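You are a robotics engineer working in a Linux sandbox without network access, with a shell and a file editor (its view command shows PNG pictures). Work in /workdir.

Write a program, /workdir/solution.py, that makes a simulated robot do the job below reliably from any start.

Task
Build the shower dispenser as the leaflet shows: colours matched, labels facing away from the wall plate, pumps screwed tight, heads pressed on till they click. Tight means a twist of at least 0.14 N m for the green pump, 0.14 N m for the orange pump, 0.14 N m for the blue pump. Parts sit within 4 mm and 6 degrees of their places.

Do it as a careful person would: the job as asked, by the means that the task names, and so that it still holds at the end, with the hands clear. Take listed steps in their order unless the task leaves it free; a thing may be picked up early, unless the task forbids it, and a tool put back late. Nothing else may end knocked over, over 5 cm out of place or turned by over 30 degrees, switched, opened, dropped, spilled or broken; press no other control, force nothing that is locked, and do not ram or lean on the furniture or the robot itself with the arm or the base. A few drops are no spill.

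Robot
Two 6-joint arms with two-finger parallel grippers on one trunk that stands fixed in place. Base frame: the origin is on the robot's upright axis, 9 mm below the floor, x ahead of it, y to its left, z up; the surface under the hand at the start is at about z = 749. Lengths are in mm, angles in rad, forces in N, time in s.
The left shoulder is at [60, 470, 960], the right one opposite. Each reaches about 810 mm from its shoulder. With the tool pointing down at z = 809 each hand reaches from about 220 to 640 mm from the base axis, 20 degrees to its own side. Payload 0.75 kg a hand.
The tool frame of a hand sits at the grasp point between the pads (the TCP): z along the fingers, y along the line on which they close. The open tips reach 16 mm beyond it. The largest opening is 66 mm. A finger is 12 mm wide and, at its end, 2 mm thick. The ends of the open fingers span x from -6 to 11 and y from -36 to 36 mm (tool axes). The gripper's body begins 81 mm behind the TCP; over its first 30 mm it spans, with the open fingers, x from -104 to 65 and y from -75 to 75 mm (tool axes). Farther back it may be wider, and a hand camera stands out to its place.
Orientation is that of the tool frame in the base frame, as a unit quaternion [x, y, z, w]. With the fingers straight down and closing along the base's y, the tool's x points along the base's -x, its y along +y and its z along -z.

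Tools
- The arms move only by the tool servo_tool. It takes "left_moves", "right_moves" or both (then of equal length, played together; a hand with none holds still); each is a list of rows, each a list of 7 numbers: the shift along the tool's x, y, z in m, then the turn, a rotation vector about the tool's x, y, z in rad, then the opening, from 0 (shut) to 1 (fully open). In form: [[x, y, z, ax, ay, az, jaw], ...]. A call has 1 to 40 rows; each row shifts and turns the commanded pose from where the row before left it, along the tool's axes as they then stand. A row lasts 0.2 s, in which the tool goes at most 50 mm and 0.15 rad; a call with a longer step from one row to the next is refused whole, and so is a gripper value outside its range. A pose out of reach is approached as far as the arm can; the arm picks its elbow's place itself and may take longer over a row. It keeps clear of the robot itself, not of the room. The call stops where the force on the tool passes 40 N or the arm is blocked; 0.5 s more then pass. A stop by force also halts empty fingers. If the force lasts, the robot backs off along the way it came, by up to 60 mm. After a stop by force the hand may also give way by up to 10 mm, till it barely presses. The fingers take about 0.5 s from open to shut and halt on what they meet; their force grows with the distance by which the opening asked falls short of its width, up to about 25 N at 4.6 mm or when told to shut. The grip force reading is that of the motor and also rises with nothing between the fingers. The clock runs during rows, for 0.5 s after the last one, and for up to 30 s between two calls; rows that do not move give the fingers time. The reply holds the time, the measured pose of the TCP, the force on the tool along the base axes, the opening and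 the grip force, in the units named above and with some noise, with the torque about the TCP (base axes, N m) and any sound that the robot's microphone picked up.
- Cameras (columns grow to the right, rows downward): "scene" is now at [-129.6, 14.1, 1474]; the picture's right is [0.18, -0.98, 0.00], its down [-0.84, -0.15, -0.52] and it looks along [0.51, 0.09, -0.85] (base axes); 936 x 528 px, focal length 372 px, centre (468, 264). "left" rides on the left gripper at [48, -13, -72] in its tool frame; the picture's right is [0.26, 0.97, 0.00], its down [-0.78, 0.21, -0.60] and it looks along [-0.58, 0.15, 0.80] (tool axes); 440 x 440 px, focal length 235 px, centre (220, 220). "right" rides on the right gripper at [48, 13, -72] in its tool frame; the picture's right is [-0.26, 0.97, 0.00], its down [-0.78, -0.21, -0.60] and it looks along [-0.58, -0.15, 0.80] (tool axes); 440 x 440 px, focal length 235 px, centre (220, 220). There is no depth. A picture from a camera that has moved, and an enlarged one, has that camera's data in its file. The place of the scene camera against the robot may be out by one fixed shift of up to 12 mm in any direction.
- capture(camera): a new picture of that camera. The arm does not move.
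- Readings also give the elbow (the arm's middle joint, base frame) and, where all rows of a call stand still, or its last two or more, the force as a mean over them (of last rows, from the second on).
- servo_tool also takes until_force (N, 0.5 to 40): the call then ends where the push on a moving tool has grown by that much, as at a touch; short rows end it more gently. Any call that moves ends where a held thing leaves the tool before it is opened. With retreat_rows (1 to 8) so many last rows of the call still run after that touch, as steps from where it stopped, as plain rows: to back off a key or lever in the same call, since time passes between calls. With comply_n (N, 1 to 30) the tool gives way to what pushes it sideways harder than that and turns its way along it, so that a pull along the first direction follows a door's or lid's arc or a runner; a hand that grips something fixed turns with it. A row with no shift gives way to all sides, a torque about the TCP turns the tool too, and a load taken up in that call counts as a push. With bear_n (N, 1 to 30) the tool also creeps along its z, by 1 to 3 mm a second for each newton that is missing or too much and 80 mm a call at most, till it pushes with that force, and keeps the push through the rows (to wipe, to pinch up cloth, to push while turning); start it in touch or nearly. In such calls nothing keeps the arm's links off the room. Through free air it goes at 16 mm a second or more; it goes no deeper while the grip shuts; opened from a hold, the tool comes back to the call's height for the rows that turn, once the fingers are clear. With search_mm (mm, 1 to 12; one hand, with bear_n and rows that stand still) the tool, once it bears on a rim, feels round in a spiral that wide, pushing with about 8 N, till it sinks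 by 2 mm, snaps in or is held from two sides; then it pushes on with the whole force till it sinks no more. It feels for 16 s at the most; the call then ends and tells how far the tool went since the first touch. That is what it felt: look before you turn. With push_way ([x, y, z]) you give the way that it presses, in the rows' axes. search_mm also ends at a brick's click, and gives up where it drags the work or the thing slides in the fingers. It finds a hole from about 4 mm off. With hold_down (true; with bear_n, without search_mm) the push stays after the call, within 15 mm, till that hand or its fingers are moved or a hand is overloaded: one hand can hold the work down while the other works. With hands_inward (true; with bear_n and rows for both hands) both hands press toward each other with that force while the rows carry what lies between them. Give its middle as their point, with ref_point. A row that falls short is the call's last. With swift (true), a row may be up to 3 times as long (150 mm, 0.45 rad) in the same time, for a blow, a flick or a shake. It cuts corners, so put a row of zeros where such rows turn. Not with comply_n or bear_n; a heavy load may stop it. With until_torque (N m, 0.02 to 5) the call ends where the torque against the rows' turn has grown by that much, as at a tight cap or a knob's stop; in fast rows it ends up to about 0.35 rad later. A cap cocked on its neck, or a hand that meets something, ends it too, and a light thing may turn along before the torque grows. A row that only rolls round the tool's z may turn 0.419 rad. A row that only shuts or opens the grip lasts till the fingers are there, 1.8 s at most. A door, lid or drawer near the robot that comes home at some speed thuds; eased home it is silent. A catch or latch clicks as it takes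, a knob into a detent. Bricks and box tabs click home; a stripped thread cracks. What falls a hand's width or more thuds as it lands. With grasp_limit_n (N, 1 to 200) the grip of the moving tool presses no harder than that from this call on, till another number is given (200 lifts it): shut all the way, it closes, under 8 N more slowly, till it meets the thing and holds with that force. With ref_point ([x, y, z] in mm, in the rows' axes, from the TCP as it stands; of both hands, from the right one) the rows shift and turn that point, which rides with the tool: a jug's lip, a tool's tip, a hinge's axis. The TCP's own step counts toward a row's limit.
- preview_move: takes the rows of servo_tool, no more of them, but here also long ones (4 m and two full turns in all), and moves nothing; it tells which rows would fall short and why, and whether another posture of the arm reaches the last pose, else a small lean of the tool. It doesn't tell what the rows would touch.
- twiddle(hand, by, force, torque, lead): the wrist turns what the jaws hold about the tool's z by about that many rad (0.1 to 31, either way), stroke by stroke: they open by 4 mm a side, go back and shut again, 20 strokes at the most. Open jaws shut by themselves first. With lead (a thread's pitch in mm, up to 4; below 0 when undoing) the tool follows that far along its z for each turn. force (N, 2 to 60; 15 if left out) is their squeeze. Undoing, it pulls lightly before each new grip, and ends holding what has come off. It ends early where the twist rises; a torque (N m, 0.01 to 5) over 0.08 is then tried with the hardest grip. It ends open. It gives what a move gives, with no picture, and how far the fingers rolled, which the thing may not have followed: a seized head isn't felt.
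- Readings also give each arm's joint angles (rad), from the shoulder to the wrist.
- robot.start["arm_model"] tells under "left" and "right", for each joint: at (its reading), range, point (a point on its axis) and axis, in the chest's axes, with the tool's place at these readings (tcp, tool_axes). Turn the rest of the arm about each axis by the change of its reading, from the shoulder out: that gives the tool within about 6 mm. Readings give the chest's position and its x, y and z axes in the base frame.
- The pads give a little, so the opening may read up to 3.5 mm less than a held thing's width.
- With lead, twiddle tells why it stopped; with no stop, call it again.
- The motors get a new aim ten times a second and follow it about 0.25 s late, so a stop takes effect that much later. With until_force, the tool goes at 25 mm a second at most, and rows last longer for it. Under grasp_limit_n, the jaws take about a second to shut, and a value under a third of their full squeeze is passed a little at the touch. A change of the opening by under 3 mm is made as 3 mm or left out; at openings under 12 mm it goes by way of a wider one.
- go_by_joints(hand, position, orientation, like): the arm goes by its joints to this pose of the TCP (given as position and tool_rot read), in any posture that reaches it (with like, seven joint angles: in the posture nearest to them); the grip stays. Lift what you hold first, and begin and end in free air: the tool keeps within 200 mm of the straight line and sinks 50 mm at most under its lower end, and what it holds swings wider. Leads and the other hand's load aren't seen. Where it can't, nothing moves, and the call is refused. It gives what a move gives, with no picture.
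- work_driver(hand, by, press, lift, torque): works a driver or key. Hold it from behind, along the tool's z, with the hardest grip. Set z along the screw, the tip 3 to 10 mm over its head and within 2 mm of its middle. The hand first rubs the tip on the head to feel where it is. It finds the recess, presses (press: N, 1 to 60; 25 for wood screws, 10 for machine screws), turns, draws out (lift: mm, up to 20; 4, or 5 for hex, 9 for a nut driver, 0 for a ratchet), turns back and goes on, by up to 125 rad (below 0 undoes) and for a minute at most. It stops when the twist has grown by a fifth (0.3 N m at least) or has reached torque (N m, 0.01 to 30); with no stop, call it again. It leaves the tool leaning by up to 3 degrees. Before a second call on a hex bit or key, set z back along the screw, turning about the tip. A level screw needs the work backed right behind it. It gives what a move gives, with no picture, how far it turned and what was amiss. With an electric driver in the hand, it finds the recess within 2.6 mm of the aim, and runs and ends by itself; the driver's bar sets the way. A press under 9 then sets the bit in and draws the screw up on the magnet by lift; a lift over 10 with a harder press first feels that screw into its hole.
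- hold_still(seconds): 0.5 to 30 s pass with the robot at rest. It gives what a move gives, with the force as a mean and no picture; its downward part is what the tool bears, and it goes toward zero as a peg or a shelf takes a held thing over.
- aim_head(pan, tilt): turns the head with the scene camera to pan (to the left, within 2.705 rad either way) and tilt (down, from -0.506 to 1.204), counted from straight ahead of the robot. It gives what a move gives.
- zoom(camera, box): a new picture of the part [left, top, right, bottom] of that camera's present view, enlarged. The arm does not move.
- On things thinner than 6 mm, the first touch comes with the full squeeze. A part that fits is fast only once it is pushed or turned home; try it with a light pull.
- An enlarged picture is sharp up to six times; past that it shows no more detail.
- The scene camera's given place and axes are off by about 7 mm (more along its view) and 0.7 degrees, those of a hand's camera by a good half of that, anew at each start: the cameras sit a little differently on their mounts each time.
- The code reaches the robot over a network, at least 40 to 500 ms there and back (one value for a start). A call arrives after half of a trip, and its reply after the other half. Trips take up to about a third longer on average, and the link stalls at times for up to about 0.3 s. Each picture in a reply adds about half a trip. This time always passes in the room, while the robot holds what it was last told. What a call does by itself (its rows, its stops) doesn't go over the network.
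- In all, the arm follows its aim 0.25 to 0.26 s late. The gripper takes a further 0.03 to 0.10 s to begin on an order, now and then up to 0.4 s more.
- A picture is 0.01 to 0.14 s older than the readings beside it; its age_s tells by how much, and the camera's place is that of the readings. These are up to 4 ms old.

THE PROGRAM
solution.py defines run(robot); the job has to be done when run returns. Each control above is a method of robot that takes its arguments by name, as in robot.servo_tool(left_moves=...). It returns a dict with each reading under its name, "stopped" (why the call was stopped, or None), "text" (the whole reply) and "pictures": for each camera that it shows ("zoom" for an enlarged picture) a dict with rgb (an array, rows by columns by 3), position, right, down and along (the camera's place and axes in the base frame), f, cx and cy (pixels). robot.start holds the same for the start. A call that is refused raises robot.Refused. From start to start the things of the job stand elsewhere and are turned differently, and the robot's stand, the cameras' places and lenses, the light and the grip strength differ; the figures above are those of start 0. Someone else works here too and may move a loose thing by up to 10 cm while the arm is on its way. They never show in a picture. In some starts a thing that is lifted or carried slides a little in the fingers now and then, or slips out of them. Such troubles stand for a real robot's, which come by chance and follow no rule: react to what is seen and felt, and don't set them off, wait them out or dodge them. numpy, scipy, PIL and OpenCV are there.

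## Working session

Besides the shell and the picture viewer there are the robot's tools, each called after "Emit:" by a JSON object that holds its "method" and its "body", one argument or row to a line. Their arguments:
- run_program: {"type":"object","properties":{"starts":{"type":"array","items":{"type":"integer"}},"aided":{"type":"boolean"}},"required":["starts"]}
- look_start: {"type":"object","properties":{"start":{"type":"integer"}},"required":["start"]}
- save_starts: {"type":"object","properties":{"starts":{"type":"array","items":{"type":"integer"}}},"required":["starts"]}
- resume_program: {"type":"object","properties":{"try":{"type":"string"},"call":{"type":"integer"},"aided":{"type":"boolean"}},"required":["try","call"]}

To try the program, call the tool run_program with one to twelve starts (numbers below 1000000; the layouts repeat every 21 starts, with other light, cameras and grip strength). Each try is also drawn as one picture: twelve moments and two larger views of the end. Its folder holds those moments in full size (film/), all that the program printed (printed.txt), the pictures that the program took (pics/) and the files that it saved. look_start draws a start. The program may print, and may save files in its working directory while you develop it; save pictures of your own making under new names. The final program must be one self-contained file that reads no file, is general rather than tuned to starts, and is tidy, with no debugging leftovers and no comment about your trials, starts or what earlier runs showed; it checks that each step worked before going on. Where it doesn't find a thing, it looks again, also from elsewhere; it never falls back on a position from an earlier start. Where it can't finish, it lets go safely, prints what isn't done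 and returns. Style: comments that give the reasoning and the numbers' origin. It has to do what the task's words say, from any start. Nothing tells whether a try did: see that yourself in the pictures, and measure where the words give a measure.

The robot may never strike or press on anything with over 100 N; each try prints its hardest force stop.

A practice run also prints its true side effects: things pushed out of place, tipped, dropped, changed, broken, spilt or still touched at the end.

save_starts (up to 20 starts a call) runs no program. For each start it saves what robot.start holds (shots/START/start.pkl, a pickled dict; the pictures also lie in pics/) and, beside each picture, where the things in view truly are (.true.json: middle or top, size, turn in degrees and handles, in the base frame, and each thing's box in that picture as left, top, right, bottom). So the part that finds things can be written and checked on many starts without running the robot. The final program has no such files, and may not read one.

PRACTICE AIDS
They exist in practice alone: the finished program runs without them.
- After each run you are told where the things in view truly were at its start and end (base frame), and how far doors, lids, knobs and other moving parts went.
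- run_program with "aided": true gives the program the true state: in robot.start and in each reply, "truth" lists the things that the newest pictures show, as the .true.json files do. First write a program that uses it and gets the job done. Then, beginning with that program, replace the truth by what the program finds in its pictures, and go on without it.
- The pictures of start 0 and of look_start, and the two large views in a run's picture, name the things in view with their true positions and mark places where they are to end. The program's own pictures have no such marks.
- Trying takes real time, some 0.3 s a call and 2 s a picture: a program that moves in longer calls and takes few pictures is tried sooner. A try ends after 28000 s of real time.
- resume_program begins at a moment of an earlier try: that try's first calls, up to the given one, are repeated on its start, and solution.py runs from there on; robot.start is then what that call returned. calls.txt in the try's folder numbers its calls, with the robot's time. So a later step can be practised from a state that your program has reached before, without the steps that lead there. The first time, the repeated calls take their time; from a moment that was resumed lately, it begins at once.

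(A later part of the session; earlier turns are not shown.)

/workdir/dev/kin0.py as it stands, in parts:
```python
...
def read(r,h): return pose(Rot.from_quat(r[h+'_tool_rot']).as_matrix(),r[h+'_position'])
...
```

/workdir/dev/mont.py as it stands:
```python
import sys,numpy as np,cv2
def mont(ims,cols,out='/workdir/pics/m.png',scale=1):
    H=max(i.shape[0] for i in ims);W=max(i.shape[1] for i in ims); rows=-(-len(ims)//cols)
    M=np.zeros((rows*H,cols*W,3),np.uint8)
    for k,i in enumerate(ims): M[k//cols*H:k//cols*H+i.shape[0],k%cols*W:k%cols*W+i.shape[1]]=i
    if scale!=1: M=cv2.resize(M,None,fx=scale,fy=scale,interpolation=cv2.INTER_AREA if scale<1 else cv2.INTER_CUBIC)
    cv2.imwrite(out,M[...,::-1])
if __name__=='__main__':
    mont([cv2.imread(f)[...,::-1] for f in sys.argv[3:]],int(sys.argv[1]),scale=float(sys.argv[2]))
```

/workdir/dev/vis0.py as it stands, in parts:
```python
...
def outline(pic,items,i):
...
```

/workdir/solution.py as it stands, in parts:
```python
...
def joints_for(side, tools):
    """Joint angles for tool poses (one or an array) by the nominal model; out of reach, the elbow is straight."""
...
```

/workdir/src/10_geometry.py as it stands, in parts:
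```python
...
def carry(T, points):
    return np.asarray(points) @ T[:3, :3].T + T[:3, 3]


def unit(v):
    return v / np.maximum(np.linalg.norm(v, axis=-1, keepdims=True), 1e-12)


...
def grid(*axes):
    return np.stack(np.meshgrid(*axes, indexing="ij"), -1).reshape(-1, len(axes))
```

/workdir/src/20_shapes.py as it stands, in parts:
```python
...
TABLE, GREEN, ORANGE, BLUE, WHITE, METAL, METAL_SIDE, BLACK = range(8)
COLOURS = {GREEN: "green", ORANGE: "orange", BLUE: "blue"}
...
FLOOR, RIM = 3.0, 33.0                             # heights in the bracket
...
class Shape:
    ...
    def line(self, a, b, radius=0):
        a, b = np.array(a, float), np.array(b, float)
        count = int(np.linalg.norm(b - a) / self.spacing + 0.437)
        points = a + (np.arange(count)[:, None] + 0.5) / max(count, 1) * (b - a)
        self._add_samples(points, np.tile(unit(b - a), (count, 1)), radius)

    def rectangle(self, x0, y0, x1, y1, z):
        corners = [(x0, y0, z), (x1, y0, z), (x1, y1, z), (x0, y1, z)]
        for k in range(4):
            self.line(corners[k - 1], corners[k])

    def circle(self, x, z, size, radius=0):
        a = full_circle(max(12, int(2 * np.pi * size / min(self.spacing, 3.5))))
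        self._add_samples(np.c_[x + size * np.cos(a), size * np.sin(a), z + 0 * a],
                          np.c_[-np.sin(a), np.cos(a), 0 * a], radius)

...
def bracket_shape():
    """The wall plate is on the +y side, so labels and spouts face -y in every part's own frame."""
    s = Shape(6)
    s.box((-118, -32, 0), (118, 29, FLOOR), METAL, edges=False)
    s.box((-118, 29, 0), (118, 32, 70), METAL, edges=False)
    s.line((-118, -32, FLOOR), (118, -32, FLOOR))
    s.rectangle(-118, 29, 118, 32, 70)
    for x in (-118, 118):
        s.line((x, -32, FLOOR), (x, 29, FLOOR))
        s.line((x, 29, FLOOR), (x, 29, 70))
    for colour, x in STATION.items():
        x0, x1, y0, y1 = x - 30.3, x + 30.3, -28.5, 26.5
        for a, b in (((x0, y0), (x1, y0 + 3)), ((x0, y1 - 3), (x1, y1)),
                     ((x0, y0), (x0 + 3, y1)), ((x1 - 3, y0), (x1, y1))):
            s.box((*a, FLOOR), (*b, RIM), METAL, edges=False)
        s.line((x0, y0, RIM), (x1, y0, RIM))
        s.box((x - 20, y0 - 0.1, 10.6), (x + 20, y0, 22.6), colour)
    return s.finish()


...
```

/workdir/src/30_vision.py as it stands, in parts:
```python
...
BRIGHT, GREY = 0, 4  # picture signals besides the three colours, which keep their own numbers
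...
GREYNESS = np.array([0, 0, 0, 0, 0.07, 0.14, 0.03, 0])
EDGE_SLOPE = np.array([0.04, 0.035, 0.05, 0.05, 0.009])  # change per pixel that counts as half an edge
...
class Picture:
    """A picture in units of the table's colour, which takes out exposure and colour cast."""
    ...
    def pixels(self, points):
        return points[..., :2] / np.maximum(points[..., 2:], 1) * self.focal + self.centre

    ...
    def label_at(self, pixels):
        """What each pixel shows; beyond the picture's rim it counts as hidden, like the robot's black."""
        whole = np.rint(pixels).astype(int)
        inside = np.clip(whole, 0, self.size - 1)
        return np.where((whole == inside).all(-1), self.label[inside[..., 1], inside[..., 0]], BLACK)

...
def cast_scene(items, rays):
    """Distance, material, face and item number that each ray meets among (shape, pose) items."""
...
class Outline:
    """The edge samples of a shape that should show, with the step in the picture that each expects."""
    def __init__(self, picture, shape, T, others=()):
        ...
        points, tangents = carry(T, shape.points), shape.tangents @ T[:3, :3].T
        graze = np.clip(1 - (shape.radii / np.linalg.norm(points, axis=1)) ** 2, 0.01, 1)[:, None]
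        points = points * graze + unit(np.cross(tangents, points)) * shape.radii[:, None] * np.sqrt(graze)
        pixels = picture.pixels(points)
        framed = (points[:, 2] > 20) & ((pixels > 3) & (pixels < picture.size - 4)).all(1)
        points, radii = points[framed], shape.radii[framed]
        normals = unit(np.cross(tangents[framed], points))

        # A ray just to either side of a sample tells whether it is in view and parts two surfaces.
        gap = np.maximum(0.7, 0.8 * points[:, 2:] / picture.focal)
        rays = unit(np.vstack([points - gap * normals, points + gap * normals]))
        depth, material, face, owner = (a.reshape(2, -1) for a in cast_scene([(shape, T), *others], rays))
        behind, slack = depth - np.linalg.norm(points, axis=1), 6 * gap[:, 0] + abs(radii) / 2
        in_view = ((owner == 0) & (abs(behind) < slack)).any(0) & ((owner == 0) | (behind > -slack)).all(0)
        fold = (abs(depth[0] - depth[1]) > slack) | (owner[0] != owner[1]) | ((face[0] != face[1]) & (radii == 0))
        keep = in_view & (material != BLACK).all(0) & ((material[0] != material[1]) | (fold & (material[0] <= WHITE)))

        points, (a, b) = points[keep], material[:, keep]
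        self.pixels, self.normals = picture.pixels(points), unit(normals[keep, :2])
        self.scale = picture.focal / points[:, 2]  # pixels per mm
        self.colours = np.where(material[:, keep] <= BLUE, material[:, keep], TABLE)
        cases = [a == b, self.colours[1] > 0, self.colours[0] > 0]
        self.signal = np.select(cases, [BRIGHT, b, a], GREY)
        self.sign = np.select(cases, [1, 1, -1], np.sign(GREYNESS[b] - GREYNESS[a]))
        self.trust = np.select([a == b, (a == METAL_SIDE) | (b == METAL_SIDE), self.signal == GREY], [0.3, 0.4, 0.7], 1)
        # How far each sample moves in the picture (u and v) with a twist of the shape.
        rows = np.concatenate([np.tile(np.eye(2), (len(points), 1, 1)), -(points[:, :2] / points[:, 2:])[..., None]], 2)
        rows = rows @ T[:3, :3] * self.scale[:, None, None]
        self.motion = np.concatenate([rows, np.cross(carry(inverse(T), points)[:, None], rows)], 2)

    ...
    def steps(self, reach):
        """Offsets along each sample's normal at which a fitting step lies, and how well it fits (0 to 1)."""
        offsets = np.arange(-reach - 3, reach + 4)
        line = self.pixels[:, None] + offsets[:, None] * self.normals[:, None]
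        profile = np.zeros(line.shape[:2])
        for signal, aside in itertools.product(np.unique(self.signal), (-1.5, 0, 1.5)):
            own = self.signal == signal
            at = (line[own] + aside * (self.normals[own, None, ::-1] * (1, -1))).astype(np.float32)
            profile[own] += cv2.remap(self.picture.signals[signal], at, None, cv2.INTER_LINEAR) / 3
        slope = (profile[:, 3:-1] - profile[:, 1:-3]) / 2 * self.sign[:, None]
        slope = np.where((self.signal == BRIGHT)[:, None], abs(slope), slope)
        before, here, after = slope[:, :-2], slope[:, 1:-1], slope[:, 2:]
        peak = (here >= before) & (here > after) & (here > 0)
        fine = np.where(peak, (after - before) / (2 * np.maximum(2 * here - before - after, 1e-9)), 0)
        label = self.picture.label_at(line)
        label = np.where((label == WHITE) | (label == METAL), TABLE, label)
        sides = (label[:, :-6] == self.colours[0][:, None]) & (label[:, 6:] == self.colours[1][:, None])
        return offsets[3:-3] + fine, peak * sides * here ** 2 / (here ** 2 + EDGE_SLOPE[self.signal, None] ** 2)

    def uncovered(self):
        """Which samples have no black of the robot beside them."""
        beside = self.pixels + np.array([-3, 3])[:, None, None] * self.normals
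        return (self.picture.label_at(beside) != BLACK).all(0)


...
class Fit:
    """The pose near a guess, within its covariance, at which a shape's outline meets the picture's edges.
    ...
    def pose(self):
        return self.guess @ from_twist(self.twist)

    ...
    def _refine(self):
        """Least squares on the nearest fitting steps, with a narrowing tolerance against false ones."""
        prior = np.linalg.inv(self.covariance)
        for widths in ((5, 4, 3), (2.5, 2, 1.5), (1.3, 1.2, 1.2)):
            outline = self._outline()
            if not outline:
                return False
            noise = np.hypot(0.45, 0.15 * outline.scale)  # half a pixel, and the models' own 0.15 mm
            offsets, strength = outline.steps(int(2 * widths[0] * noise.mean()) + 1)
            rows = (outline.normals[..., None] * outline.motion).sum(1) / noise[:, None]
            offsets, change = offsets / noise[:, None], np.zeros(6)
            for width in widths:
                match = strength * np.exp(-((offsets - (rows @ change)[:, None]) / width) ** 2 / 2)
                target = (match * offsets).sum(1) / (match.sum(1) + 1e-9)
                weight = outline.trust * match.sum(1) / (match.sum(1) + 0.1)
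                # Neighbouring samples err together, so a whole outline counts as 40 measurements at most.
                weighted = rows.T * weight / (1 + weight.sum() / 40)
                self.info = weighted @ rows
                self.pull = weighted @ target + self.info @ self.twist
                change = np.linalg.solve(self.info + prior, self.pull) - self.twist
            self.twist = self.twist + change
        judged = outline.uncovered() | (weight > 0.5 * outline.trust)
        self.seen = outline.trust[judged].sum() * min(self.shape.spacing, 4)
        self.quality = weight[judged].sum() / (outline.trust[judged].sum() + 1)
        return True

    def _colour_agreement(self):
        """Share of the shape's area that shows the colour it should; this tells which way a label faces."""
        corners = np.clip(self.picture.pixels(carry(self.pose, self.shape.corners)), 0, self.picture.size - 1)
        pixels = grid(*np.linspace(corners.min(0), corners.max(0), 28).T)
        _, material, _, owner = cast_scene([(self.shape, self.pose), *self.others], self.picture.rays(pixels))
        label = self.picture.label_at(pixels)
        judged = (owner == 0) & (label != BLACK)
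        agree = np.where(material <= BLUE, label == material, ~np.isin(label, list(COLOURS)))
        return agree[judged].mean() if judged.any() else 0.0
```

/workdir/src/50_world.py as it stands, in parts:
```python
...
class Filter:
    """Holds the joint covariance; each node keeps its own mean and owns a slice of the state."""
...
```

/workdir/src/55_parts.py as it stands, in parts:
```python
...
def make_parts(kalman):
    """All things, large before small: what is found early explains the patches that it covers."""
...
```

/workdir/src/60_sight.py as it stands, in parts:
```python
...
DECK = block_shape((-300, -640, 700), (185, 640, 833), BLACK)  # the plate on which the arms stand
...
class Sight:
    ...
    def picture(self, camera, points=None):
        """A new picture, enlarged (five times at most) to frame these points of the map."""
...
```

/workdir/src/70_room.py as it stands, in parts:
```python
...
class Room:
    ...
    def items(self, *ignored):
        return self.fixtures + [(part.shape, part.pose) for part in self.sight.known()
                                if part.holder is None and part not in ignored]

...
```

```bash
cd /workdir && cut -c1-190 runs/008_start0/trace.txt | head -120
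```

```text
  3     6     mv l   [ 299.  638. 1054.] miss [-0.7 -3.1 -6. ] [ -7   4  16  21  -3 -10] F [9 7 4] op 66.0
  4    10     mv r   [ 300. -641. 1055.] miss [-0.5  0.7 -4.5] [-10   1  14  16 -10 -14] F [ 9 -6  4] op 66.0
 12    12   look s +gbo:0.79 +obo:0.86 +bbo:0.69 +ra:0.87 +br:0.75 +pl:0.84 +gpu:0.81 +opu:0.79 +bpu:0.76 +gco:0.74 +oco:0.83 +bco:0.78 +ghe:0.78 +ohe:0.81!12 +bhe:0.76
 13    31     mv r   [ 392. -404.  960.] miss [-0.8 -1.8  0.2] [-3 -2  2 -3  3  5] F [1 0 4] op 66.0
 14    31   look r ra:0.80 gpu:0.66 ghe:0.68 ohe:0.76
 15    37     mv r   [ 314. -122.  957.] miss [ 3.7 -1.8 -3. ] [ -5   7   1 -12  -4 -10] F [ -5 -10  -2] op 66.0
 16    37   look r br:0.77 ohe:0.69 bhe:0.83
 17    40     mv r   [ 456. -136.  956.] miss [-2.1 -0.8 -3.2] [-2 -1 13  9 -3  6] F [-14 -13  -4] op 66.0
 18    40   look r ra:0.80 br:0.76!28 br:0.82 opu:0.72!45 opu:0.73 bpu:0.70!15 bhe:0.58!16
 19    48     mv r   [ 546. -136.  960.] miss [-1.2  1.2  0.4] [ 1 -1  1  6  2  1] F [ 1 -1  3] op 66.0
 20    48   look r 
 21    51     mv r   [ 526. -399.  965.] miss [1.8 0.8 5.1] [ -3  -3 -12  10   7  -6] F [16  3  1] op 66.0
 22    51   look r ra:0.55
 23    57     mv r   [ 299. -642. 1060.] miss [-0.7 -0.1  0.2] [ -5  -6   5   5  -6 -12] F [ 9 -6  3] op 66.0
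 24    60     mv l   [395. 408. 959.] miss [ 1.5  5.9 -1.6] [-10   4   0 -14  -2  -2] F [1 0 4] op 66.0
 25    60   look l obo:0.75
 26    66     mv l   [312. 122. 958.] miss [ 1.9  1.4 -2. ] [-3  6 -1 -6  3 -6] F [-6 11 -2] op 66.0
 27    66   look l br:0.72 pl:0.72
 28    69     mv l   [456. 136. 958.] miss [-1.5  0.7 -2.6] [ 0 -1 11  2 -3  1] F [-14  12  -3] op 66.0
 29    69   look l gbo:0.68 br:0.74!14 pl:0.67!22
 30    77     mv l   [547. 134. 960.] miss [-0.2 -2.7 -0.7] [ 1  4  0 14 -5  6] F [ 4 -3  4] op 66.0
 31    77   look l bbo:0.73 br:0.64!36 br:0.67!24
 32    80     mv l   [525. 401. 963.] miss [0.8 1.3 2.9] [-5 -3 -6  5  5 -9] F [17 -4  0] op 66.0
 33    80   look l obo:0.55 gco:0.34 gco:0.35
 33    80 STAGE calibrated cpu 14
 33    80  plan bracket left w 3 at [500.4  52.4 799.8] tilt 19 q [ 0.7  0.9  1.   0.3  0.9 -0.8] cost 0.7
 34    84     mv l   [494.  61. 875.] miss [-0.4  1.1 -2.8] [  2   5  -4 -11   7   3] F [-15  12   0] op 66.0
 35    84   look l bbo:0.33 bbo:0.31 opu:0.74 br:0.69!17
 35    84  plan bracket left w 3 at [501.8  52.9 799.8] tilt 20 q [ 0.7  0.9  1.   0.3  0.9 -0.8] cost 0.4
 36    86     mv l   [499.  51. 842.] miss [ 1.7 -1.7  1.8] [ 0 -1 -2  2 -9  4] F [-7  6  4] op 16.3
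 37    88     mv l   [494.  54. 837.] miss [-2.9  1.4 -3.3] [ 2  0  8 -4  3 -2] F [-7  6  2] op 16.3
 38    89     mv l   [498.  50. 844.] miss [ 0.9 -2.6  3.2] [  2   0 -10   1   1  -2] F [-1  0 -6] op 16.3
 39    90     mv l   [497.  54. 837.] miss [-0.   1.2 -3. ] [-2  2  6  3 -6 -2] F [ 18 -15  -3] op 16.3
 40    92     mv l   [498.  51. 811.] miss [ 0.3  2.6 -1.4] [-4  0  4  1  3 -6] F [-15  11   4] op 16.3
 41    93     mv l T [496.  47. 804.] miss [-1.7  0.3 -0.4] [ 1  0  1 -1  6 -1] F [-14  12   4] op 16.3
 42    95  gripped bracket 3.2 of 3 force 25.1
 43    96     mv l   [495.  50. 829.] miss [ -2.8   2.8 -10.8] [ 1 11 12 -7 -4  1] F [  3  -2 -13] op 3.2
 44    96   look l br:0.64 opu:0.46 opu:0.61 in hand [ 0.5 -1.2  0.9 -0.1  2.   0.9]
 44    96  bring bracket GOAL [420.  200.  745.5] 90
 45   104     mv l   [382. 193. 849.] miss [0.1 0.1 5.6] [  1 -11  -2  -3  10   0] F [-4  4 -1] op 3.2
 46   104   look l obo:0.77 br:0.63 pl:0.71 gco:0.62 in hand [ 0.7 -0.4  0.3 -0.1  1.4  0.5]
 47   106     mv l   [383. 188. 808.] miss [ 1.7 -2.5  0.5] [-1  3 -9  5 -1 -5] F [-1  0  2] op 3.2
 48   108     mv l   [381. 192. 806.] miss [-1.1  0.7 -1.4] [ 1  1  5 -2 -3  5] F [ 13 -13 -10] op 3.2
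 49   109     mv l T [383. 189. 799.] miss [ 0.8 -1.7  2.8] [ 3 -3 -6 -5  6  8] F [-7  5  4] op 3.2
 51   113     mv l   [384. 177. 876.] miss [ 0.4 -0.1  1.8] [ 2 -5  3 -5 -3 11] F [ 2  0 -8] op 16.2
 52   113   look l obo:0.39 obo:0.41 pl:0.71 gco:0.58 br:0.28 br:0.56
 52   113 STAGE bracket cpu 15
 52   113  plan green bottle left w 46 at [644.5 200.  846.2] tilt 30 q [ 0.5  0.9  1.  -0.4  0.9  0.9] cost 0.9
 53   117     mv l   [618. 187. 920.] miss [-0.6 -0.6 -0.3] [ 0  1 -2  5  3 -5] F [-17  10  -1] op 66.0
 54   117   look l bbo:0.72!19 bco:0.65 gbo:0.77
 54   117  plan green bottle left w 46 at [643.7 203.4 845.6] tilt 30 q [ 0.5  0.9  1.  -0.4  0.9  0.9] cost 0.7
 55   120     mv l   [629. 190. 876.] miss [ 1.  -0.9 -3.7] [-1 11 -9  4 -1 -7] F [-17  10   1] op 59.0
 56   121     mv l   [629. 191. 883.] miss [1.1 0.5 3.4] [-1 -4 -1 -4  0  7] F [ 23 -14  -2] op 59.0
 57   123     mv l   [634. 190. 854.] miss [-1.4 -1.9  1. ] [ 3 -5  8  1 -6  4] F [-16  10   2] op 59.0
 58   124     mv l T [638. 192. 847.] miss [ 1.2 -0.6  1.4] [ 0  2 -9  2  3 -6] F [-19  11   1] op 59.0
 59   126  gripped green bottle 45.3 of 46 force 25.3
 60   127     mv l   [637. 193. 878.] miss [-0.2  0.1 -2. ] [ 0  1  4  0 -5 -5] F [ 4 -2 -9] op 45.3
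 61   127   look l gbo:0.60 bbo:0.53 bbo:0.59 bco:0.70 in hand [-1.8 -0.3  0.4  0.3  0.1  0.5]
 61   127  bring green bottle GOAL [428.5 126.  748.4] 90
 62   132     mv l   [420. 119. 907.] miss [0.2 1.5 1.7] [-1 -2  0 -5  6  4] F [-16  20  -3] op 45.3
 63   132   look l gbo:0.72 pl:0.72 gco:0.46 gco:0.52 in hand [-4.5 -0.3 -2.7  0.2  2.8  0.4]
 64   134     mv l   [421. 117. 888.] miss [ 1.  -0.8 -0.3] [  0   8 -13  -1   6  -1] F [ 20 -23  -2] op 45.3
 65   136     mv l   [420. 118. 888.] miss [-0.   0.1 -0.7] [-1  0  2  1 -3  1] F [ 15 -20  -3] op 45.3
 66   138     mv l T [419. 115. 852.] miss [ 0.1 -3.2  2.5] [  3   6 -20   1  11 -12] F [ 1 -2  5] op 45.3
 68   143     mv l   [420.  99. 922.] miss [0.5 0.  1. ] [-1 -2  0  0 -1  3] F [-15  20  -3] op 58.3
 69   143   look l pl:0.70 gbo:0.79 br:0.13 br:0.15 LOST ['br']
 69   143 STAGE green bottle cpu 16
 69   143  plan orange bottle left w 46 at [528.7 382.7 845.1] tilt 0 q [ 0.2  0.5  1.5  0.   1.  -0.4] cost 0.6
 70   149     mv l   [523. 369. 921.] miss [-1.6 -3.   0. ] [-2 -1  3 21  1 -8] F [ 1 -1  4] op 66.0
 71   149   look l br:0.43 br:0.49 gco:0.45 gco:0.45 oco:0.75 bco:0.47 bco:0.50 obo:0.79
 71   149  plan orange bottle left w 46 at [527.4 382.3 845.1] tilt 0 q [ 0.2  0.5  1.5  0.   1.  -0.4] cost 0.1
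 72   151     mv l   [524. 373. 882.] miss [ 1.5  1.2 -0.6] [-3  4 -5 -2  0 -2] F [1 0 6] op 59.0
 73   153     mv l   [524. 371. 883.] miss [ 1.  -0.4  0.3] [ 0  2 -4  1  1  2] F [ 9  0 -3] op 59.0
 74   154     mv l   [522. 370. 853.] miss [-1.5 -1.9 -1.2] [ 4  0  5  1 -3 -4] F [ 0 -1  4] op 59.0
 75   156     mv l T [523. 374. 846.] miss [-0.3  1.9 -0.8] [-3  3 -3 -3  6 -2] F [-2  1  4] op 59.0
 76   157  gripped orange bottle 45.3 of 46 force 25.1
 77   159     mv l   [523. 370. 878.] miss [-0.4 -1.1 -3.8] [ 4 10 -3 -4  1 10] F [ 1 -1 -8] op 45.3
 78   159   look l obo:0.68 gco:0.44 gco:0.43 oco:0.76 in hand [ 0.6 -0.3  1.5  0.2  0.6  0.1]
 78   159  bring orange bottle GOAL [429.1 200.9 748.5] 90
 79   164     mv l   [417. 192. 908.] miss [-3.1  3.6 -0.5] [ 1 -7 13 -9  6 -5] F [-8  6  1] op 45.3
 80   164   look l obo:0.47 obo:0.48 bbo:0.53 bbo:0.51 pl:0.66 gco:0.52 gco:0.51 br:0.61 in hand [ 0.8 -0.3  1.8  0.1  0.6  0.1]
 81   166     mv l   [423. 187. 890.] miss [ 3.4 -1.1  3. ] [-3 -3 -5  2 -8 -2] F [ 0 -2  5] op 45.3
 82   168     mv l   [421. 191. 887.] miss [ 1.1  2.3 -0.2] [-3  1 -2 -6  5  3] F [-1  2  3] op 45.3
 83   169     mv l   [419. 188. 886.] miss [-0.7  0.1 -1.3] [ 2  1  2 -3 -1  5] F [ 7 -5 -5] op 45.3
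 84   171     mv l T [421. 188. 850.] miss [ 1.3 -0.3  2.4] [-3 -1 -7  5  7 -4] F [ 2 -2  5] op 45.3
 86   175     mv l   [421. 188. 922.] miss [ 1.  -0.2 -0.7] [-3  3 -2  4 -2  0] F [ 1  0 -8] op 58.3
 87   175   look l gbo:0.76 bbo:0.59 pl:0.63 gco:0.46 gco:0.45 obo:0.67 br:0.67
 87   175 STAGE orange bottle cpu 17
 87   175  plan blue bottle left w 46 at [630.5 107.2 845.9] tilt 45 q [ 0.4  0.9  1.   0.8  0.8 -1.2] cost 1.3
 88   180     mv l   [616. 130. 921.] miss [ 0.8  2.7 -0.8] [-6  0  5 11  1 -8] F [-9  4  2] op 66.0
 89   180   look l bbo:0.79
 89   180  plan blue bottle left w 46 at [627.7 107.8 845.9] tilt 45 q [ 0.4  0.9  1.   0.8  0.8 -1.3] cost 1.2
 90   183     mv l   [616. 112. 884.] miss [-2.  -2.5 -1.4] [ 4  1  4  5 -2  2] F [-17   8   3] op 59.0
 91   184     mv l   [619. 112. 887.] miss [ 0.1 -2.2  1.7] [ 4  1 -8 -9  1  2] F [-3  0 -6] op 59.0
 92   186     mv l   [623. 106. 858.] miss [ 0.5  1.4 -1.5] [-3  2  2  3  0 -3] F [-17   8   4] op 59.0
 93   188     mv l T [624. 100. 852.] miss [ 0.5 -1.2  0.8] [ 1  2 -5  1  0  4] F [-18   9   4] op 59.0
 94   189  gripped blue bottle 45.3 of 46 force 25.3
 95   191     mv l   [623.  99. 884.] miss [ 0.3 -1.4 -2.6] [  3   9 -13 -13   3  20] F [ 3 -2 -9] op 45.3
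 96   191   look l bbo:0.70 in hand [-1.5  0.   1.4 -0.8 -0.7 -0.6]
 96   191  bring blue bottle relay [470.  385.  744.9] 90
 98   204     mv l   [458. 383. 889.] miss [-2.5  4.7  2.8] [  0 -16  26 -19  -6   7] F [-10   6   2] op 45.3
 99   204   look l bbo:0.71 oco:0.74 in hand [-1.9  0.3  2.5 -1.3 -0.2 -1.3]
100   206     mv l   [462. 376. 854.] miss [ 3.7 -2.6  2.4] [  0  -1 -13   2  -1  -6] F [-10   6   3] op 45.3
101   207     mv l   [460. 379. 850.] miss [ 1.2  0.3 -0.6] [-3  4 -6  2  1 -1] F [ 2 -1  3] op 45.3
102   209     mv l T [460. 378. 841.] miss [ 1.6 -0.4  1.1] [ 0  0 -5 -3  1 -4] F [ 2 -2  8] op 45.3
104   213     mv l   [461. 351. 907.] miss [ 0.4  0.2 -1.3] [ 0  7 -4 -1  4  2] F [ 5 -2 -6] op 58.3
105   213   look l oco:0.75 bbo:0.77
105   213  plan blue bottle left w 46 at [470.9 387.6 845. ] tilt 0 q [0.2 0.4 1.8 0.  0.9 1.8] cost 0.2
106   217     mv l   [462. 374. 920.] miss [-1.6 -1.8 -1.6] [ -3  -1   8  17  -5 -13] F [-1  1  5] op 66.0
107   217   look l br:0.73 oco:0.69 bbo:0.73
107   217  plan blue bottle left w 46 at [471.1 387.3 845.1] tilt 0 q [0.2 0.4 1.8 0.  0.9 1.8] cost 0.1
108   219     mv l   [467. 375. 884.] miss [2.6 0.4 1.5] [ -2   2 -10  -2   3   0] F [3 0 4] op 59.0
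109   221     mv l   [464. 374. 882.] miss [-0.7 -0.9 -0.4] [2 1 0 0 1 2] F [16 -3 -2] op 59.0
110   222     mv l   [464. 373. 854.] miss [-0.5 -1.2 -0.1] [ 2 -1  3  2 -4 -1] F [1 0 5] op 59.0
111   224     mv l T [466. 376. 846.] miss [ 1.   1.4 -0.4] [-5  1  0  2 -4 -5] F [ 2 -2  5] op 59.0
112   225  gripped blue bottle 45.0 of 46 force 25.3
113   227     mv l   [463. 377. 879.] miss [-1.4  2.2 -2.6] [ -3  -1  11  -5 -10   0] F [ 1 -1 -9] op 45.0
114   227   look l bbo:0.63 in hand [-1.9 -0.5  1.2  0.6  0.3  0.8]
114   227  bring blue bottle GOAL [433.4 275.4 749.2] 89
115   229     mv l   [425. 264. 914.] miss [ 1.  -0.7  3.9] [  2   2 -17  -5  21   2] F [ 3 -1 -8] op 45.0
```

View /workdir/runs/008_start0/film.png

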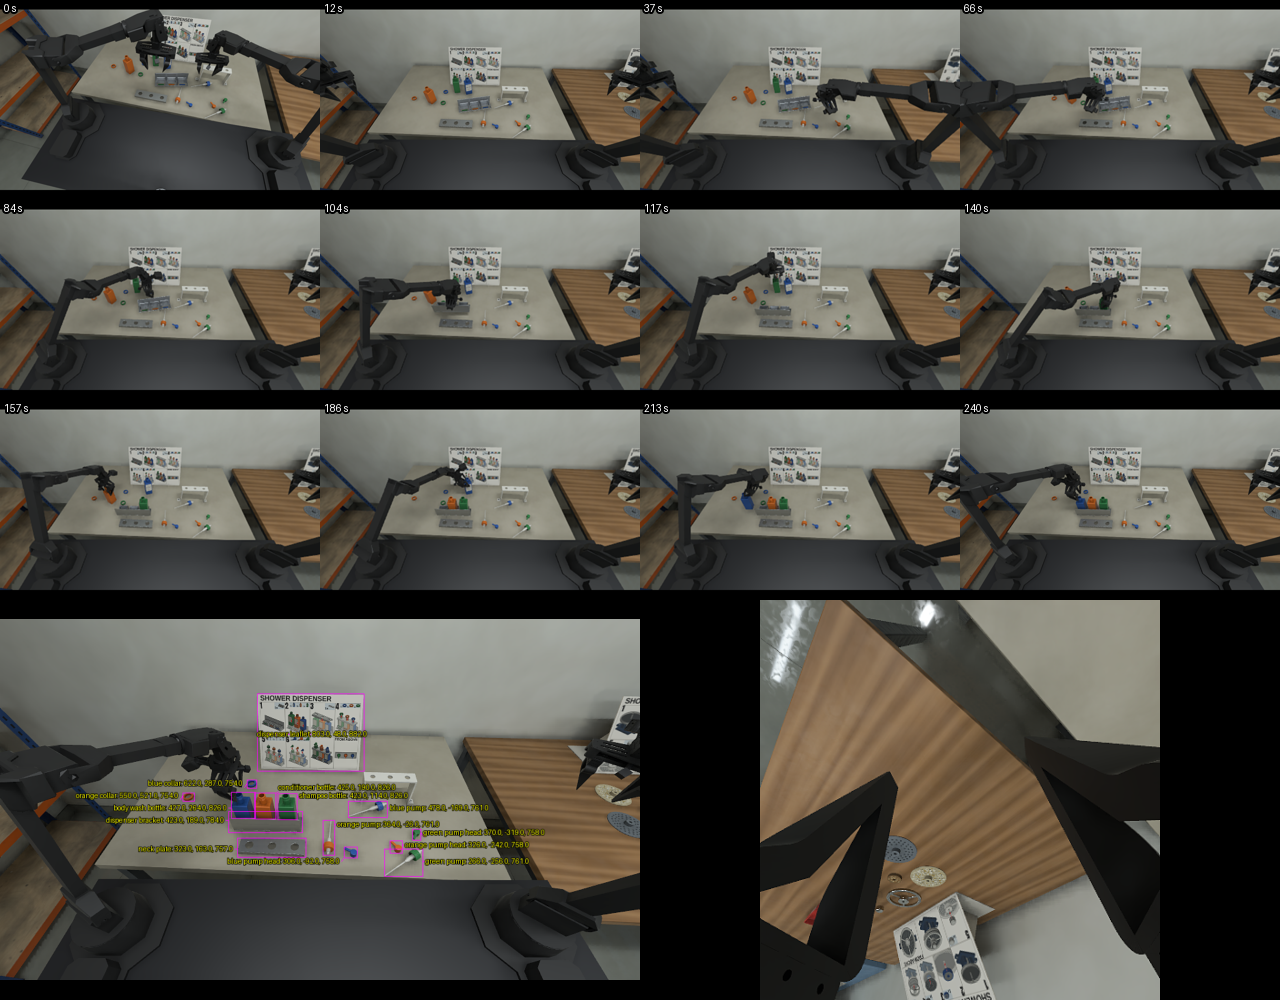

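```bash
cd /workdir && sed -n '/^def run/,$p' runs/006_start1/solution.py; cat > dev/t10.py <<'E'
from lib import *
L=pickle.load(open(f'runs/006_start1/log.pkl','rb'))
h='left';s=-1;k0=0;last=None
for n,k,r,c in L:
    if n!='servo_tool' or h+'_moves' not in k: continue
    q=np.delete(r[h+'_joint angles'],2); qc=joints_for(s,c[h]); k0+=1
    if last is not None and k0<42: print(len(k[h+'_moves']),((qc-last)*1e3).round().astype(int),((q-qc)*1e3).round().astype(int),np.array(r[h+'_position'])-c[h][:3,3])
    last=qc
E
python3 dev/t10.py
```

```text
def run(robot):
    R=Rb(robot); rng=np.random.default_rng(1)
    def both(Q):
        rows={}
        for h in SG:
            rows[h+'_moves']=[]
            for q in Q:
                T=fk(h,q); D=inv(R.cmd[h])@T; rows[h+'_moves'].append(np.array([*(D[:3,3]/1000),*Rot.from_matrix(D[:3,:3]).as_rotvec(),1]).tolist()); R.cmd[h]=T
        return R.call('servo_tool',**rows)
    for p,tilt in (((330,200,950),0),((520,170,950),0),((330,450,950),0),((600,170,950),0.8),((380,200,1060),0)):
        for h in SG: R.mv(h,aim(h,[p[0],-SG[h]*p[1],p[2]],tilt))
        q0=ik('left',R.cmd['left']); q=q0.copy()
        for k in range(9):
            while True:
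                d=rng.choice([-1,1],6)*rng.uniform(.05,.07,6)
                if abs(q+d-q0).max()<.1 and fk('left',q+d)[2,3]>935: break
            both([q+d*f for f in (.3,.6,.85,.96,1)]); q=q+d
            d=np.sign(d)*.004; both([q+d]); q=q+d
            if k%3==0: both([q]*3)
            if k%3==1:
                for i in range(5): q=q-d*[.5,1.5,1.5,1,1,1]; both([q])
    R.save()
5 [-57 -66  56  59  53  58] [ 4 10 -5 -5 -2  0] [ 1.4 -1.5 -2.1]
1 [-4 -4  4  4  4  4] [ 5 12 -5 -4 -3 -4] [ 1.2 -2.2 -2.5]
3 [0 0 0 0 0 0] [ 5 12 -5 -2 -3 -4] [ 1.1 -2.  -2.5]
5 [ 51  55 -65 -64 -53 -58] [-3 -9  6  6  5  2] [-1.8  2.1  1.2]
1 [ 4  4 -4 -4 -4 -4] [ -5 -11  10   5   0  -3] [-0.8  2.6  1.9]
1 [-2 -6  6  4  4  4] [-1 -5  2 -1 -4 -7] [0.7 0.  1.4]
1 [-2 -6  6  4  4  4] [ 1  1 -4 -1 -3 -7] [ 1.3 -1.5  0.9]
1 [-2 -6  6  4  4  4] [ 3  7 -1 -2 -5 -4] [ 0.4 -1.7 -2.1]
1 [-2 -6  6  4  4  4] [ 3 13 -7 -2 -5 -8] [ 1.5 -2.7 -2.9]
1 [-2 -6  6  4  4  4] [ 3 12 -5 -3 -6 -5] [ 1.2 -2.4 -3.1]
5 [-56 -56 -62 -69 -65 -66] [2 9 9 7 3 1] [-3.2  0.4 -6.9]
1 [-4 -4 -4 -4 -4 -4] [ 4 13  6  4  7  4] [-2.8 -0.3 -6.9]
5 [55 63 66 68 68 68] [-4 -9 -5  1 -1 -5] [ 2.4 -0.3  5.4]
1 [4 4 4 4 4 4] [ -3 -12  -3  -1  -5  -6] [ 2.5 -0.4  5.5]
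3 [0 0 0 0 0 0] [ -3 -12  -3  -1  -5  -6] [ 2.5 -0.5  5.4]
5 [ 68 -58 -55 -50  56 -66] [-4  9 10  6 -7  3] [-0.2  1.3 -6.2]
1 [ 4 -4 -4 -4  4 -4] [-3 11  3  3  1  0] [-0.1  1.1 -5.1]
1 [-2  6  6  4 -4  4] [-1  3 -3  0  0 -4] [ 0.5 -0.1 -0.5]
1 [-2  6  6  4 -4  4] [ 1 -3  2 -2 -1 -5] [-0.1 -0.1  0.9]
1 [-2  6  6  4 -4  4] [ 3 -9 -4 -2  1 -3] [-0.1 -0.9  4.5]
1 [-2  6  6  4 -4  4] [  3 -13  -1  -3   0  -7] [-0.1 -0.9  5.6]
1 [-2  6  6  4 -4  4] [ 3 -7 -7 -3  2 -3] [ 0.7 -1.5  5.3]
5 [-57  52  63 -57 -61 -68] [ 4 -8 -4 -1  0  2] [-0.1 -2.1  4.3]
1 [-4  4  4 -4 -4 -4] [  3 -12  -3   3  -1   6] [-0.4 -2.5  5.4]
5 [ 64 -67 -55  63 -69  51] [-2 10  8  0  5 -1] [-1.2  3.  -7. ]
1 [ 4 -4 -4  4 -4  4] [-1 12  9 -4  2  0] [-1.3  2.7 -7.9]
3 [0 0 0 0 0 0] [-1 12  9 -4  2  0] [-1.3  2.7 -7.8]
5 [-63  51 -67 -69  67  50] [  3 -13  13   4  -8  -3] [-2.9 -0.   1.4]
1 [-4  4 -4 -4  4  4] [ 4 -7  1  4  2 -7] [-2.1 -0.9  2.1]
1 [ 2 -6  6  4 -4 -4] [ 2 -1 -1  0  1 -3] [-0.3 -0.7  0.7]
1 [ 2 -6  6  4 -4 -4] [ 0  5 -7 -4  5  1] [ 1.4 -0.2 -0. ]
1 [ 2 -6  6  4 -4 -4] [-2 10 -3 -4  0  2] [ 1.7  0.6 -2.9]
1 [ 2 -6  6  4 -4 -4] [-4 12 -5 -5  4  3] [ 1.7  1.2 -3.6]
1 [ 2 -6  6  4 -4 -4] [-4 13 -6  2  5  1] [ 1.7  0.2 -3.1]
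5 [50 59 56 52 65 57] [ -5 -13  -1  -1  -8  -9] [ 3.1 -0.3  4.8]
1 [4 4 4 4 4 4] [ -4 -10  -5   0  -7  -2] [ 3.  -1.3  4.6]
6 [ -257   619 -1028    12   337   -51] [-2 -8  8  0 -1 -2] [0.  2.  2.1]
5 [-62 -54 -64 -53 -63  63] [  1  31 -15  11  14  -4] [ -0.5  -2.6 -13.3]
1 [-4 -4 -4 -4 -4  4] [ -1  31 -23  10  18  -6] [  0.7  -1.7 -11.1]
3 [0 0 0 0 0 0] [ -1  31 -23   8  16  -6] [  1.   -1.5 -11.2]
```

```bash
cd /workdir && cat >> dev/lib.py <<'E'

SHAPES={k:p.shape for k,p in make_parts(Filter()).items()}
def load(run):
    run=sorted(glob.glob(f'/workdir/runs/*{run}'))[-1]; return run,pickle.load(open(run+'/log.pkl','rb'))
def load_pic(run,f):
    bal=cv2.imread(f"{run}/bal/{f['pic']}.png").astype(np.float32)/120; p=Picture(bal,*f['args']); p.bal=bal; return p
def others_of(f): return [(SHAPES[k] if k else DECK,T) for k,T in f['others']]
def draw(im,pic,shape,T,others,sc):
    o=Outline(pic,shape,T,others)
    if len(o)==0: return
    off,st=o.steps(3); noise=np.hypot(.45,.15*o.scale)[:,None]; m=(st*np.exp(-(off/noise/1.2)**2/2)).sum(1); w=m/(m+.1); unc=o.uncovered()
    for (u,v),a,b in zip((o.pixels+.5)*sc-.5,w,unc): cv2.circle(im,(int(round(u*8)),int(round(v*8))),7,(255,255,0) if a>.5 else (255,0,255) if b else (90,90,90),-1,cv2.LINE_AA,3)
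def to_im(pic,sc): return cv2.resize(np.clip(255*(pic.bal*[.56,.54,.49])**.8,0,255).astype(np.uint8),None,fx=sc,fy=sc,interpolation=cv2.INTER_CUBIC)
E
cat > dev/show.py <<'E'
"""show.py run scale cols pic... ; prefix r = refit with present code, p = plain"""
from lib import *
run,D=load(sys.argv[1]); sc=float(sys.argv[2]); ims=[]
for a in sys.argv[4:]:
    n='%03d'%int(a.lstrip('rp')); F={f['part']:f for f in D['fits'] if f['pic']==n}
    pic=load_pic(run,next(iter(F.values())) if F else dict(pic=n,args=(1,(0,0)))); im=to_im(pic,sc)
    for k,f in F.items():
        if a[0]=='p': break
        T=f['pose']
        if a[0]=='r':
            fit=Fit(pic,SHAPES[k],f['guess'],f['cov'],others_of(f)); T=fit.pose; print(n,k,'%.2f -> %.2f'%(f['quality'],fit.quality),'seen %.0f sur %.0f'%(fit.seen,fit.surprise))
        draw(im,pic,SHAPES[k],T,others_of(f),sc)
    cv2.putText(im,n,(4,16),0,.6,(255,0,0),2); ims.append(im)
mont(ims,int(sys.argv[3]))
E
python3 dev/show.py 008_start0 1.4 3 44 52 63 69 71 80
```

```text
(no output)
```

View /workdir/pics/m.png

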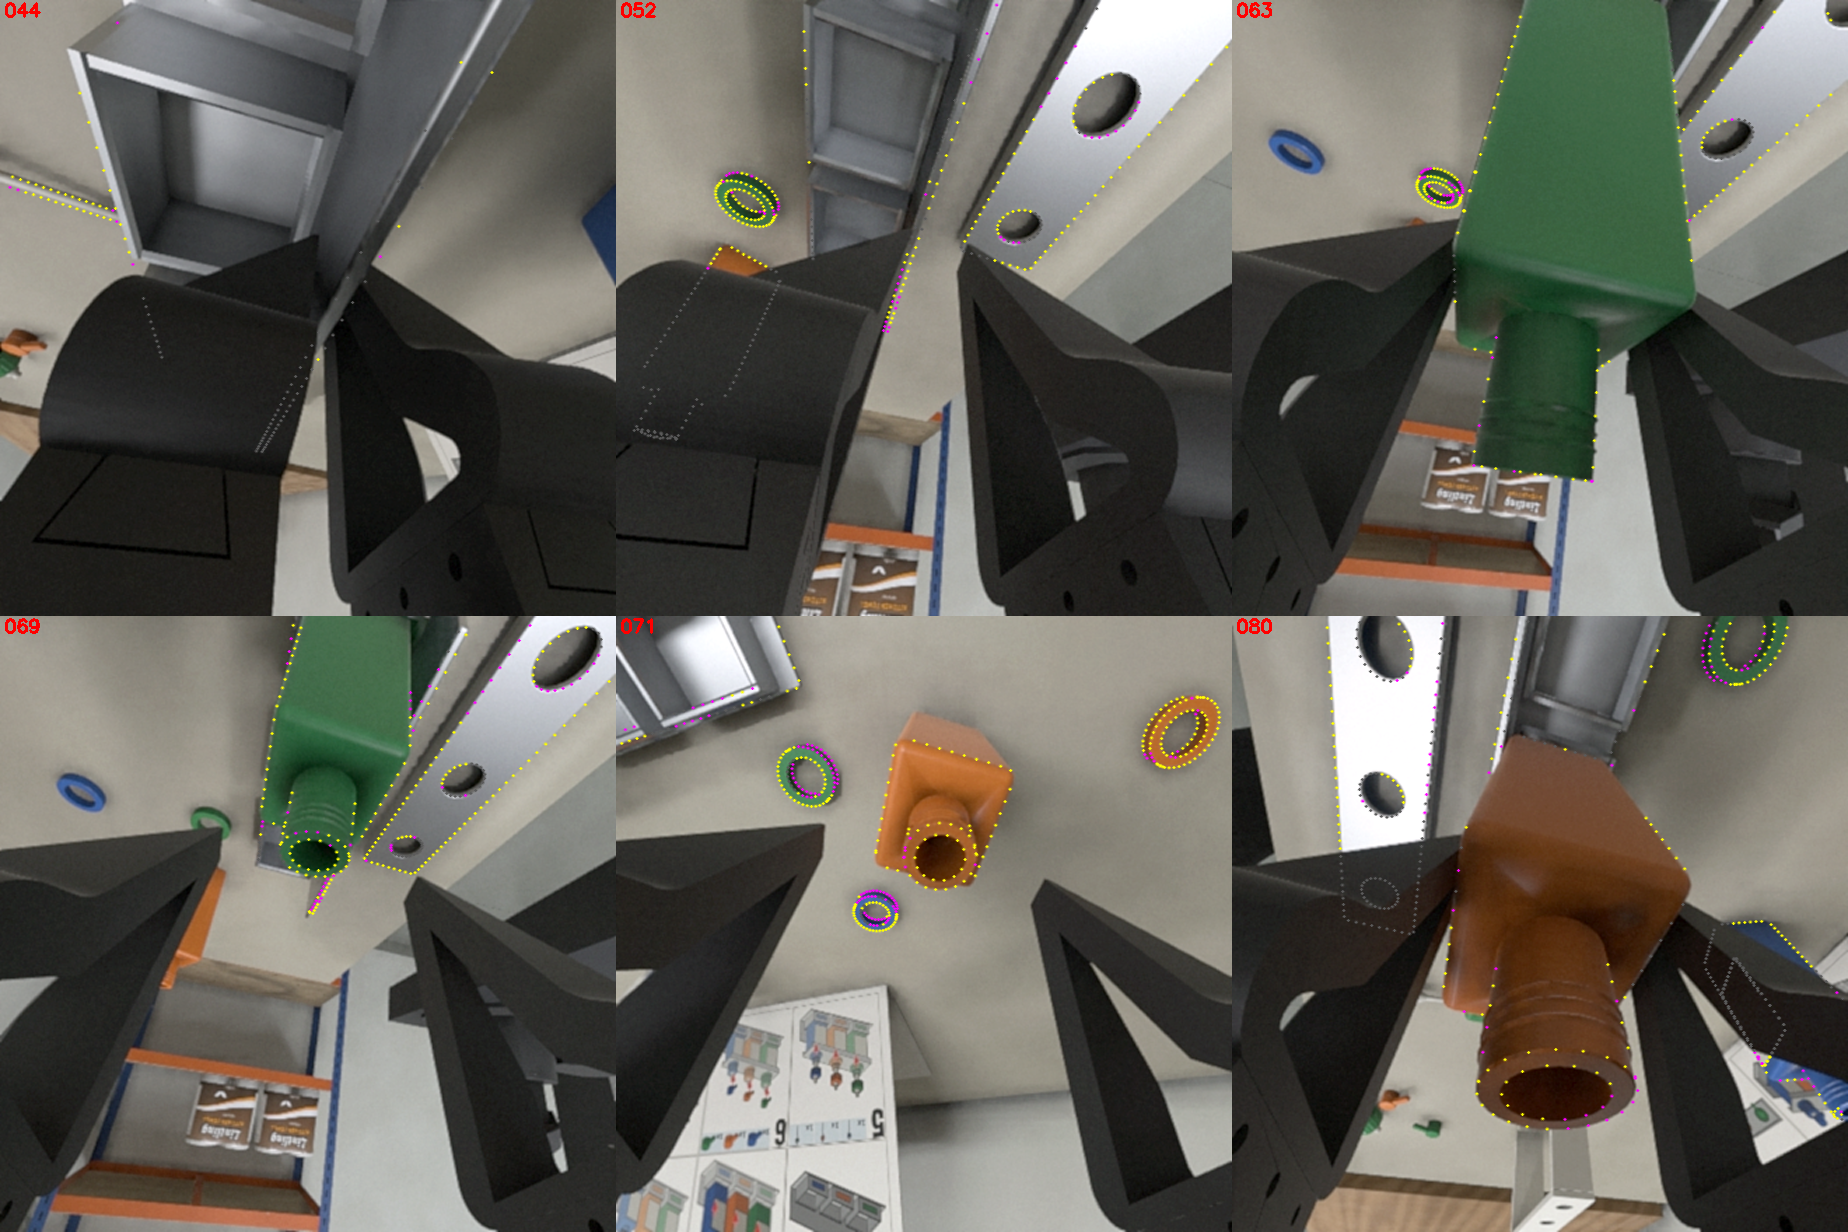

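```bash
cd /workdir && python3 - <<'E'
p='/workdir/src/30_vision.py'; s=open(p).read()
a=s.index('        # A ray just to either side'); b=s.index('        # How far each sample moves')
s=s[:a]+'''        # Rays to a sample and just to either side of it tell whether it is in view and parts two surfaces.
        gap = np.maximum(0.6, 0.8 * points[:, 2:] / picture.focal)
        rays = unit(np.vstack([points - gap * normals, points + gap * normals, points]))
        depth, material, face, owner = (a.reshape(3, -1) for a in cast_scene([(shape, T), *others], rays))
        slack = 6 * gap[:, 0] + abs(radii) / 2
        in_front, own = depth < np.linalg.norm(points, axis=1) - slack, owner[:2] == 0
        in_view = own.any(0) & ~in_front[2] & (own | ~in_front[:2]).all(0) & (material != BLACK).all(0)
        fold = (abs(depth[0] - depth[1]) > slack) | (owner[0] != owner[1]) | ((face[0] != face[1]) & (radii == 0))
        # The folds of sheet metal lie too close together to be told apart at less than a pixel a mm.
        keep = in_view & ((material[0] != material[1]) | (fold & ((material[0] <= WHITE) | (gap[:, 0] < 0.8))))

        points, material, own = points[keep], material[:2, keep], own[:, keep]
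        self.pixels, self.normals = picture.pixels(points), unit(normals[keep, :2])
        self.scale = picture.focal / points[:, 2]  # pixels per mm
        self.outward = 1.0 * own[0] - own[1]
        self.colours = np.where(material <= BLUE, material, TABLE)
        a, b = material
        cases = [(a == b) | (material >= METAL).all(0), self.colours[1] > 0, self.colours[0] > 0]
        self.signal = np.select(cases, [BRIGHT, b, a], GREY)
        self.sign = np.select(cases, [1, 1, -1], np.sign(GREYNESS[b] - GREYNESS[a]))
        self.trust = np.select([cases[0], (material == METAL_SIDE).any(0), self.signal == GREY], [0.3, 0.4, 0.7], 1)
'''+s[b:]
s=s.replace('''            rows = (outline.normals[..., None] * outline.motion).sum(1) / noise[:, None]
            offsets, change = offsets / noise[:, None], np.zeros(6)
            for width in widths:
                match = strength * np.exp(-((offsets - (rows @ change)[:, None]) / width) ** 2 / 2)
                target = (match * offsets).sum(1) / (match.sum(1) + 1e-9)
                weight = outline.trust * match.sum(1) / (match.sum(1) + 0.1)
                # Neighbouring samples err together, so a whole outline counts as 40 measurements at most.
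                weighted = rows.T * weight / (1 + weight.sum() / 40)
''','''            rows = (outline.normals[..., None] * outline.motion).sum(1) / noise[:, None]
            offsets, change = offsets / noise[:, None], np.zeros(6)
            for width in widths:
                match = strength * np.exp(-((offsets - (rows @ change)[:, None]) / width) ** 2 / 2)
                target = (match * offsets).sum(1) / (match.sum(1) + 1e-9)
                weight = outline.trust * match.sum(1) / (match.sum(1) + 0.1)
                # Neighbouring samples err together, so a whole outline counts as 25 measurements at most,
                # and blur may swell or shrink it all round, by half the noise, which tells nothing of the pose.
                share = weight / (1 + weight.sum() / 25)
                swell = share * outline.outward
                weighted = rows.T * share - np.outer(swell @ rows, swell) / (swell @ outline.outward + 4)
''')
s=s.replace('''        label = self.picture.label_at(pixels)
        judged = (owner == 0) & (label != BLACK)
        agree = np.where(material <= BLUE, label == material, ~np.isin(label, list(COLOURS)))
''','''        label = self.picture.label_at(pixels + grid((-1, 1), (-1, 1))[:, None])
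        judged = (owner == 0) & (label != BLACK).all(0)
        agree = np.where(material <= BLUE, label == material, ~np.isin(label, list(COLOURS))).any(0)
''')
s=s.replace('''        return offsets[3:-3] + fine, peak * sides * here ** 2 / (here ** 2 + EDGE_SLOPE[self.signal, None] ** 2)''','''        # A step in colour is the smaller the deeper the shade.
        shade = np.exp(self.picture.signals[BRIGHT][tuple(self.pixels.astype(int).T[::-1])])
        half = EDGE_SLOPE[self.signal] * np.where(np.isin(self.signal, list(COLOURS)), np.clip(shade, 0.3, 1), 1)
        return offsets[3:-3] + fine, peak * sides * here ** 2 / (here ** 2 + half[:, None] ** 2)''')
open(p,'w').write(s)
p='/workdir/src/20_shapes.py'; s=open(p).read()
s=s.replace("        s.line((x0, y0, RIM), (x1, y0, RIM))\n","        s.rectangle(x0, y0, x1, y1, RIM)\n")
open(p,'w').write(s)
E
cat > dev/crop.py <<'E'
"""crop.py run cols kind pic... : enlarged refits of one kind of part"""
from lib import *
run,D=load(sys.argv[1]); ims=[]
for a in sys.argv[4:]:
    n='%03d'%int(a); F={f['part']:f for f in D['fits'] if f['pic']==n and f['part'][0] in sys.argv[3] and f['seen']>30}
    for k,f in F.items():
        pic=load_pic(run,f); fit=Fit(pic,SHAPES[k],f['guess'],f['cov'],others_of(f)); T=fit.pose
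        c=np.clip(pic.pixels(carry(T,SHAPES[k].corners)),0,pic.size); lo=np.maximum(c.min(0)-4,0); sc=min(12,round(440/((c.max(0)+4-lo).max()),1))
        im=to_im(pic,sc); draw(im,pic,SHAPES[k],T,others_of(f),sc); u,v=(lo*sc).astype(int); im=im[v:v+440,u:u+440].copy()
        cv2.putText(im,'%s %.2f>%.2f c%.2f'%(n,f['quality'],fit.quality,fit._colour_agreement()),(4,16),0,.6,(255,0,0),2); ims.append(im)
mont(ims,int(sys.argv[2]))
E
python3 dev/show.py 008_start0 1.4 3 r44 r52 r63 r69 r71 r80;  python3 dev/crop.py 008_start0 4 collar 52 63 71 80 99 107
```

```text
044 ('bracket', 5) 0.64 -> 0.63 seen 54 sur 0
044 ('pump', 2) 0.61 -> 0.57 seen 65 sur 1
052 ('bottle', 2) 0.41 -> 0.66 seen 78 sur 0
052 ('plate', 5) 0.71 -> 0.79 seen 174 sur 1
052 ('collar', 1) 0.58 -> 0.67 seen 235 sur 0
052 ('bracket', 5) 0.56 -> 0.57 seen 140 sur 1
063 ('bottle', 1) 0.72 -> 0.79 seen 300 sur 9
063 ('plate', 5) 0.72 -> 0.78 seen 100 sur 1
063 ('collar', 1) 0.52 -> 0.62 seen 234 sur 0
069 ('plate', 5) 0.70 -> 0.76 seen 233 sur 1
069 ('bottle', 1) 0.79 -> 0.73 seen 252 sur 0
069 ('bracket', 5) 0.15 -> 0.24 seen 141 sur 1
071 ('bracket', 5) 0.49 -> 0.25 seen 133 sur 1
071 ('collar', 1) 0.45 -> 0.56 seen 244 sur 0
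071 ('collar', 2) 0.75 -> 0.77 seen 245 sur 4
071 ('collar', 3) 0.50 -> 0.54 seen 229 sur 0
071 ('bottle', 2) 0.79 -> 0.83 seen 213 sur 1
080 ('bottle', 2) 0.48 -> 0.61 seen 248 sur 0
080 ('bottle', 3) 0.51 -> 0.61 seen 177 sur 1
080 ('plate', 5) 0.66 -> 0.68 seen 113 sur 1
080 ('collar', 1) 0.51 -> 0.56 seen 154 sur 0
080 ('bracket', 5) 0.61 -> 0.66 seen 46 sur 3
```

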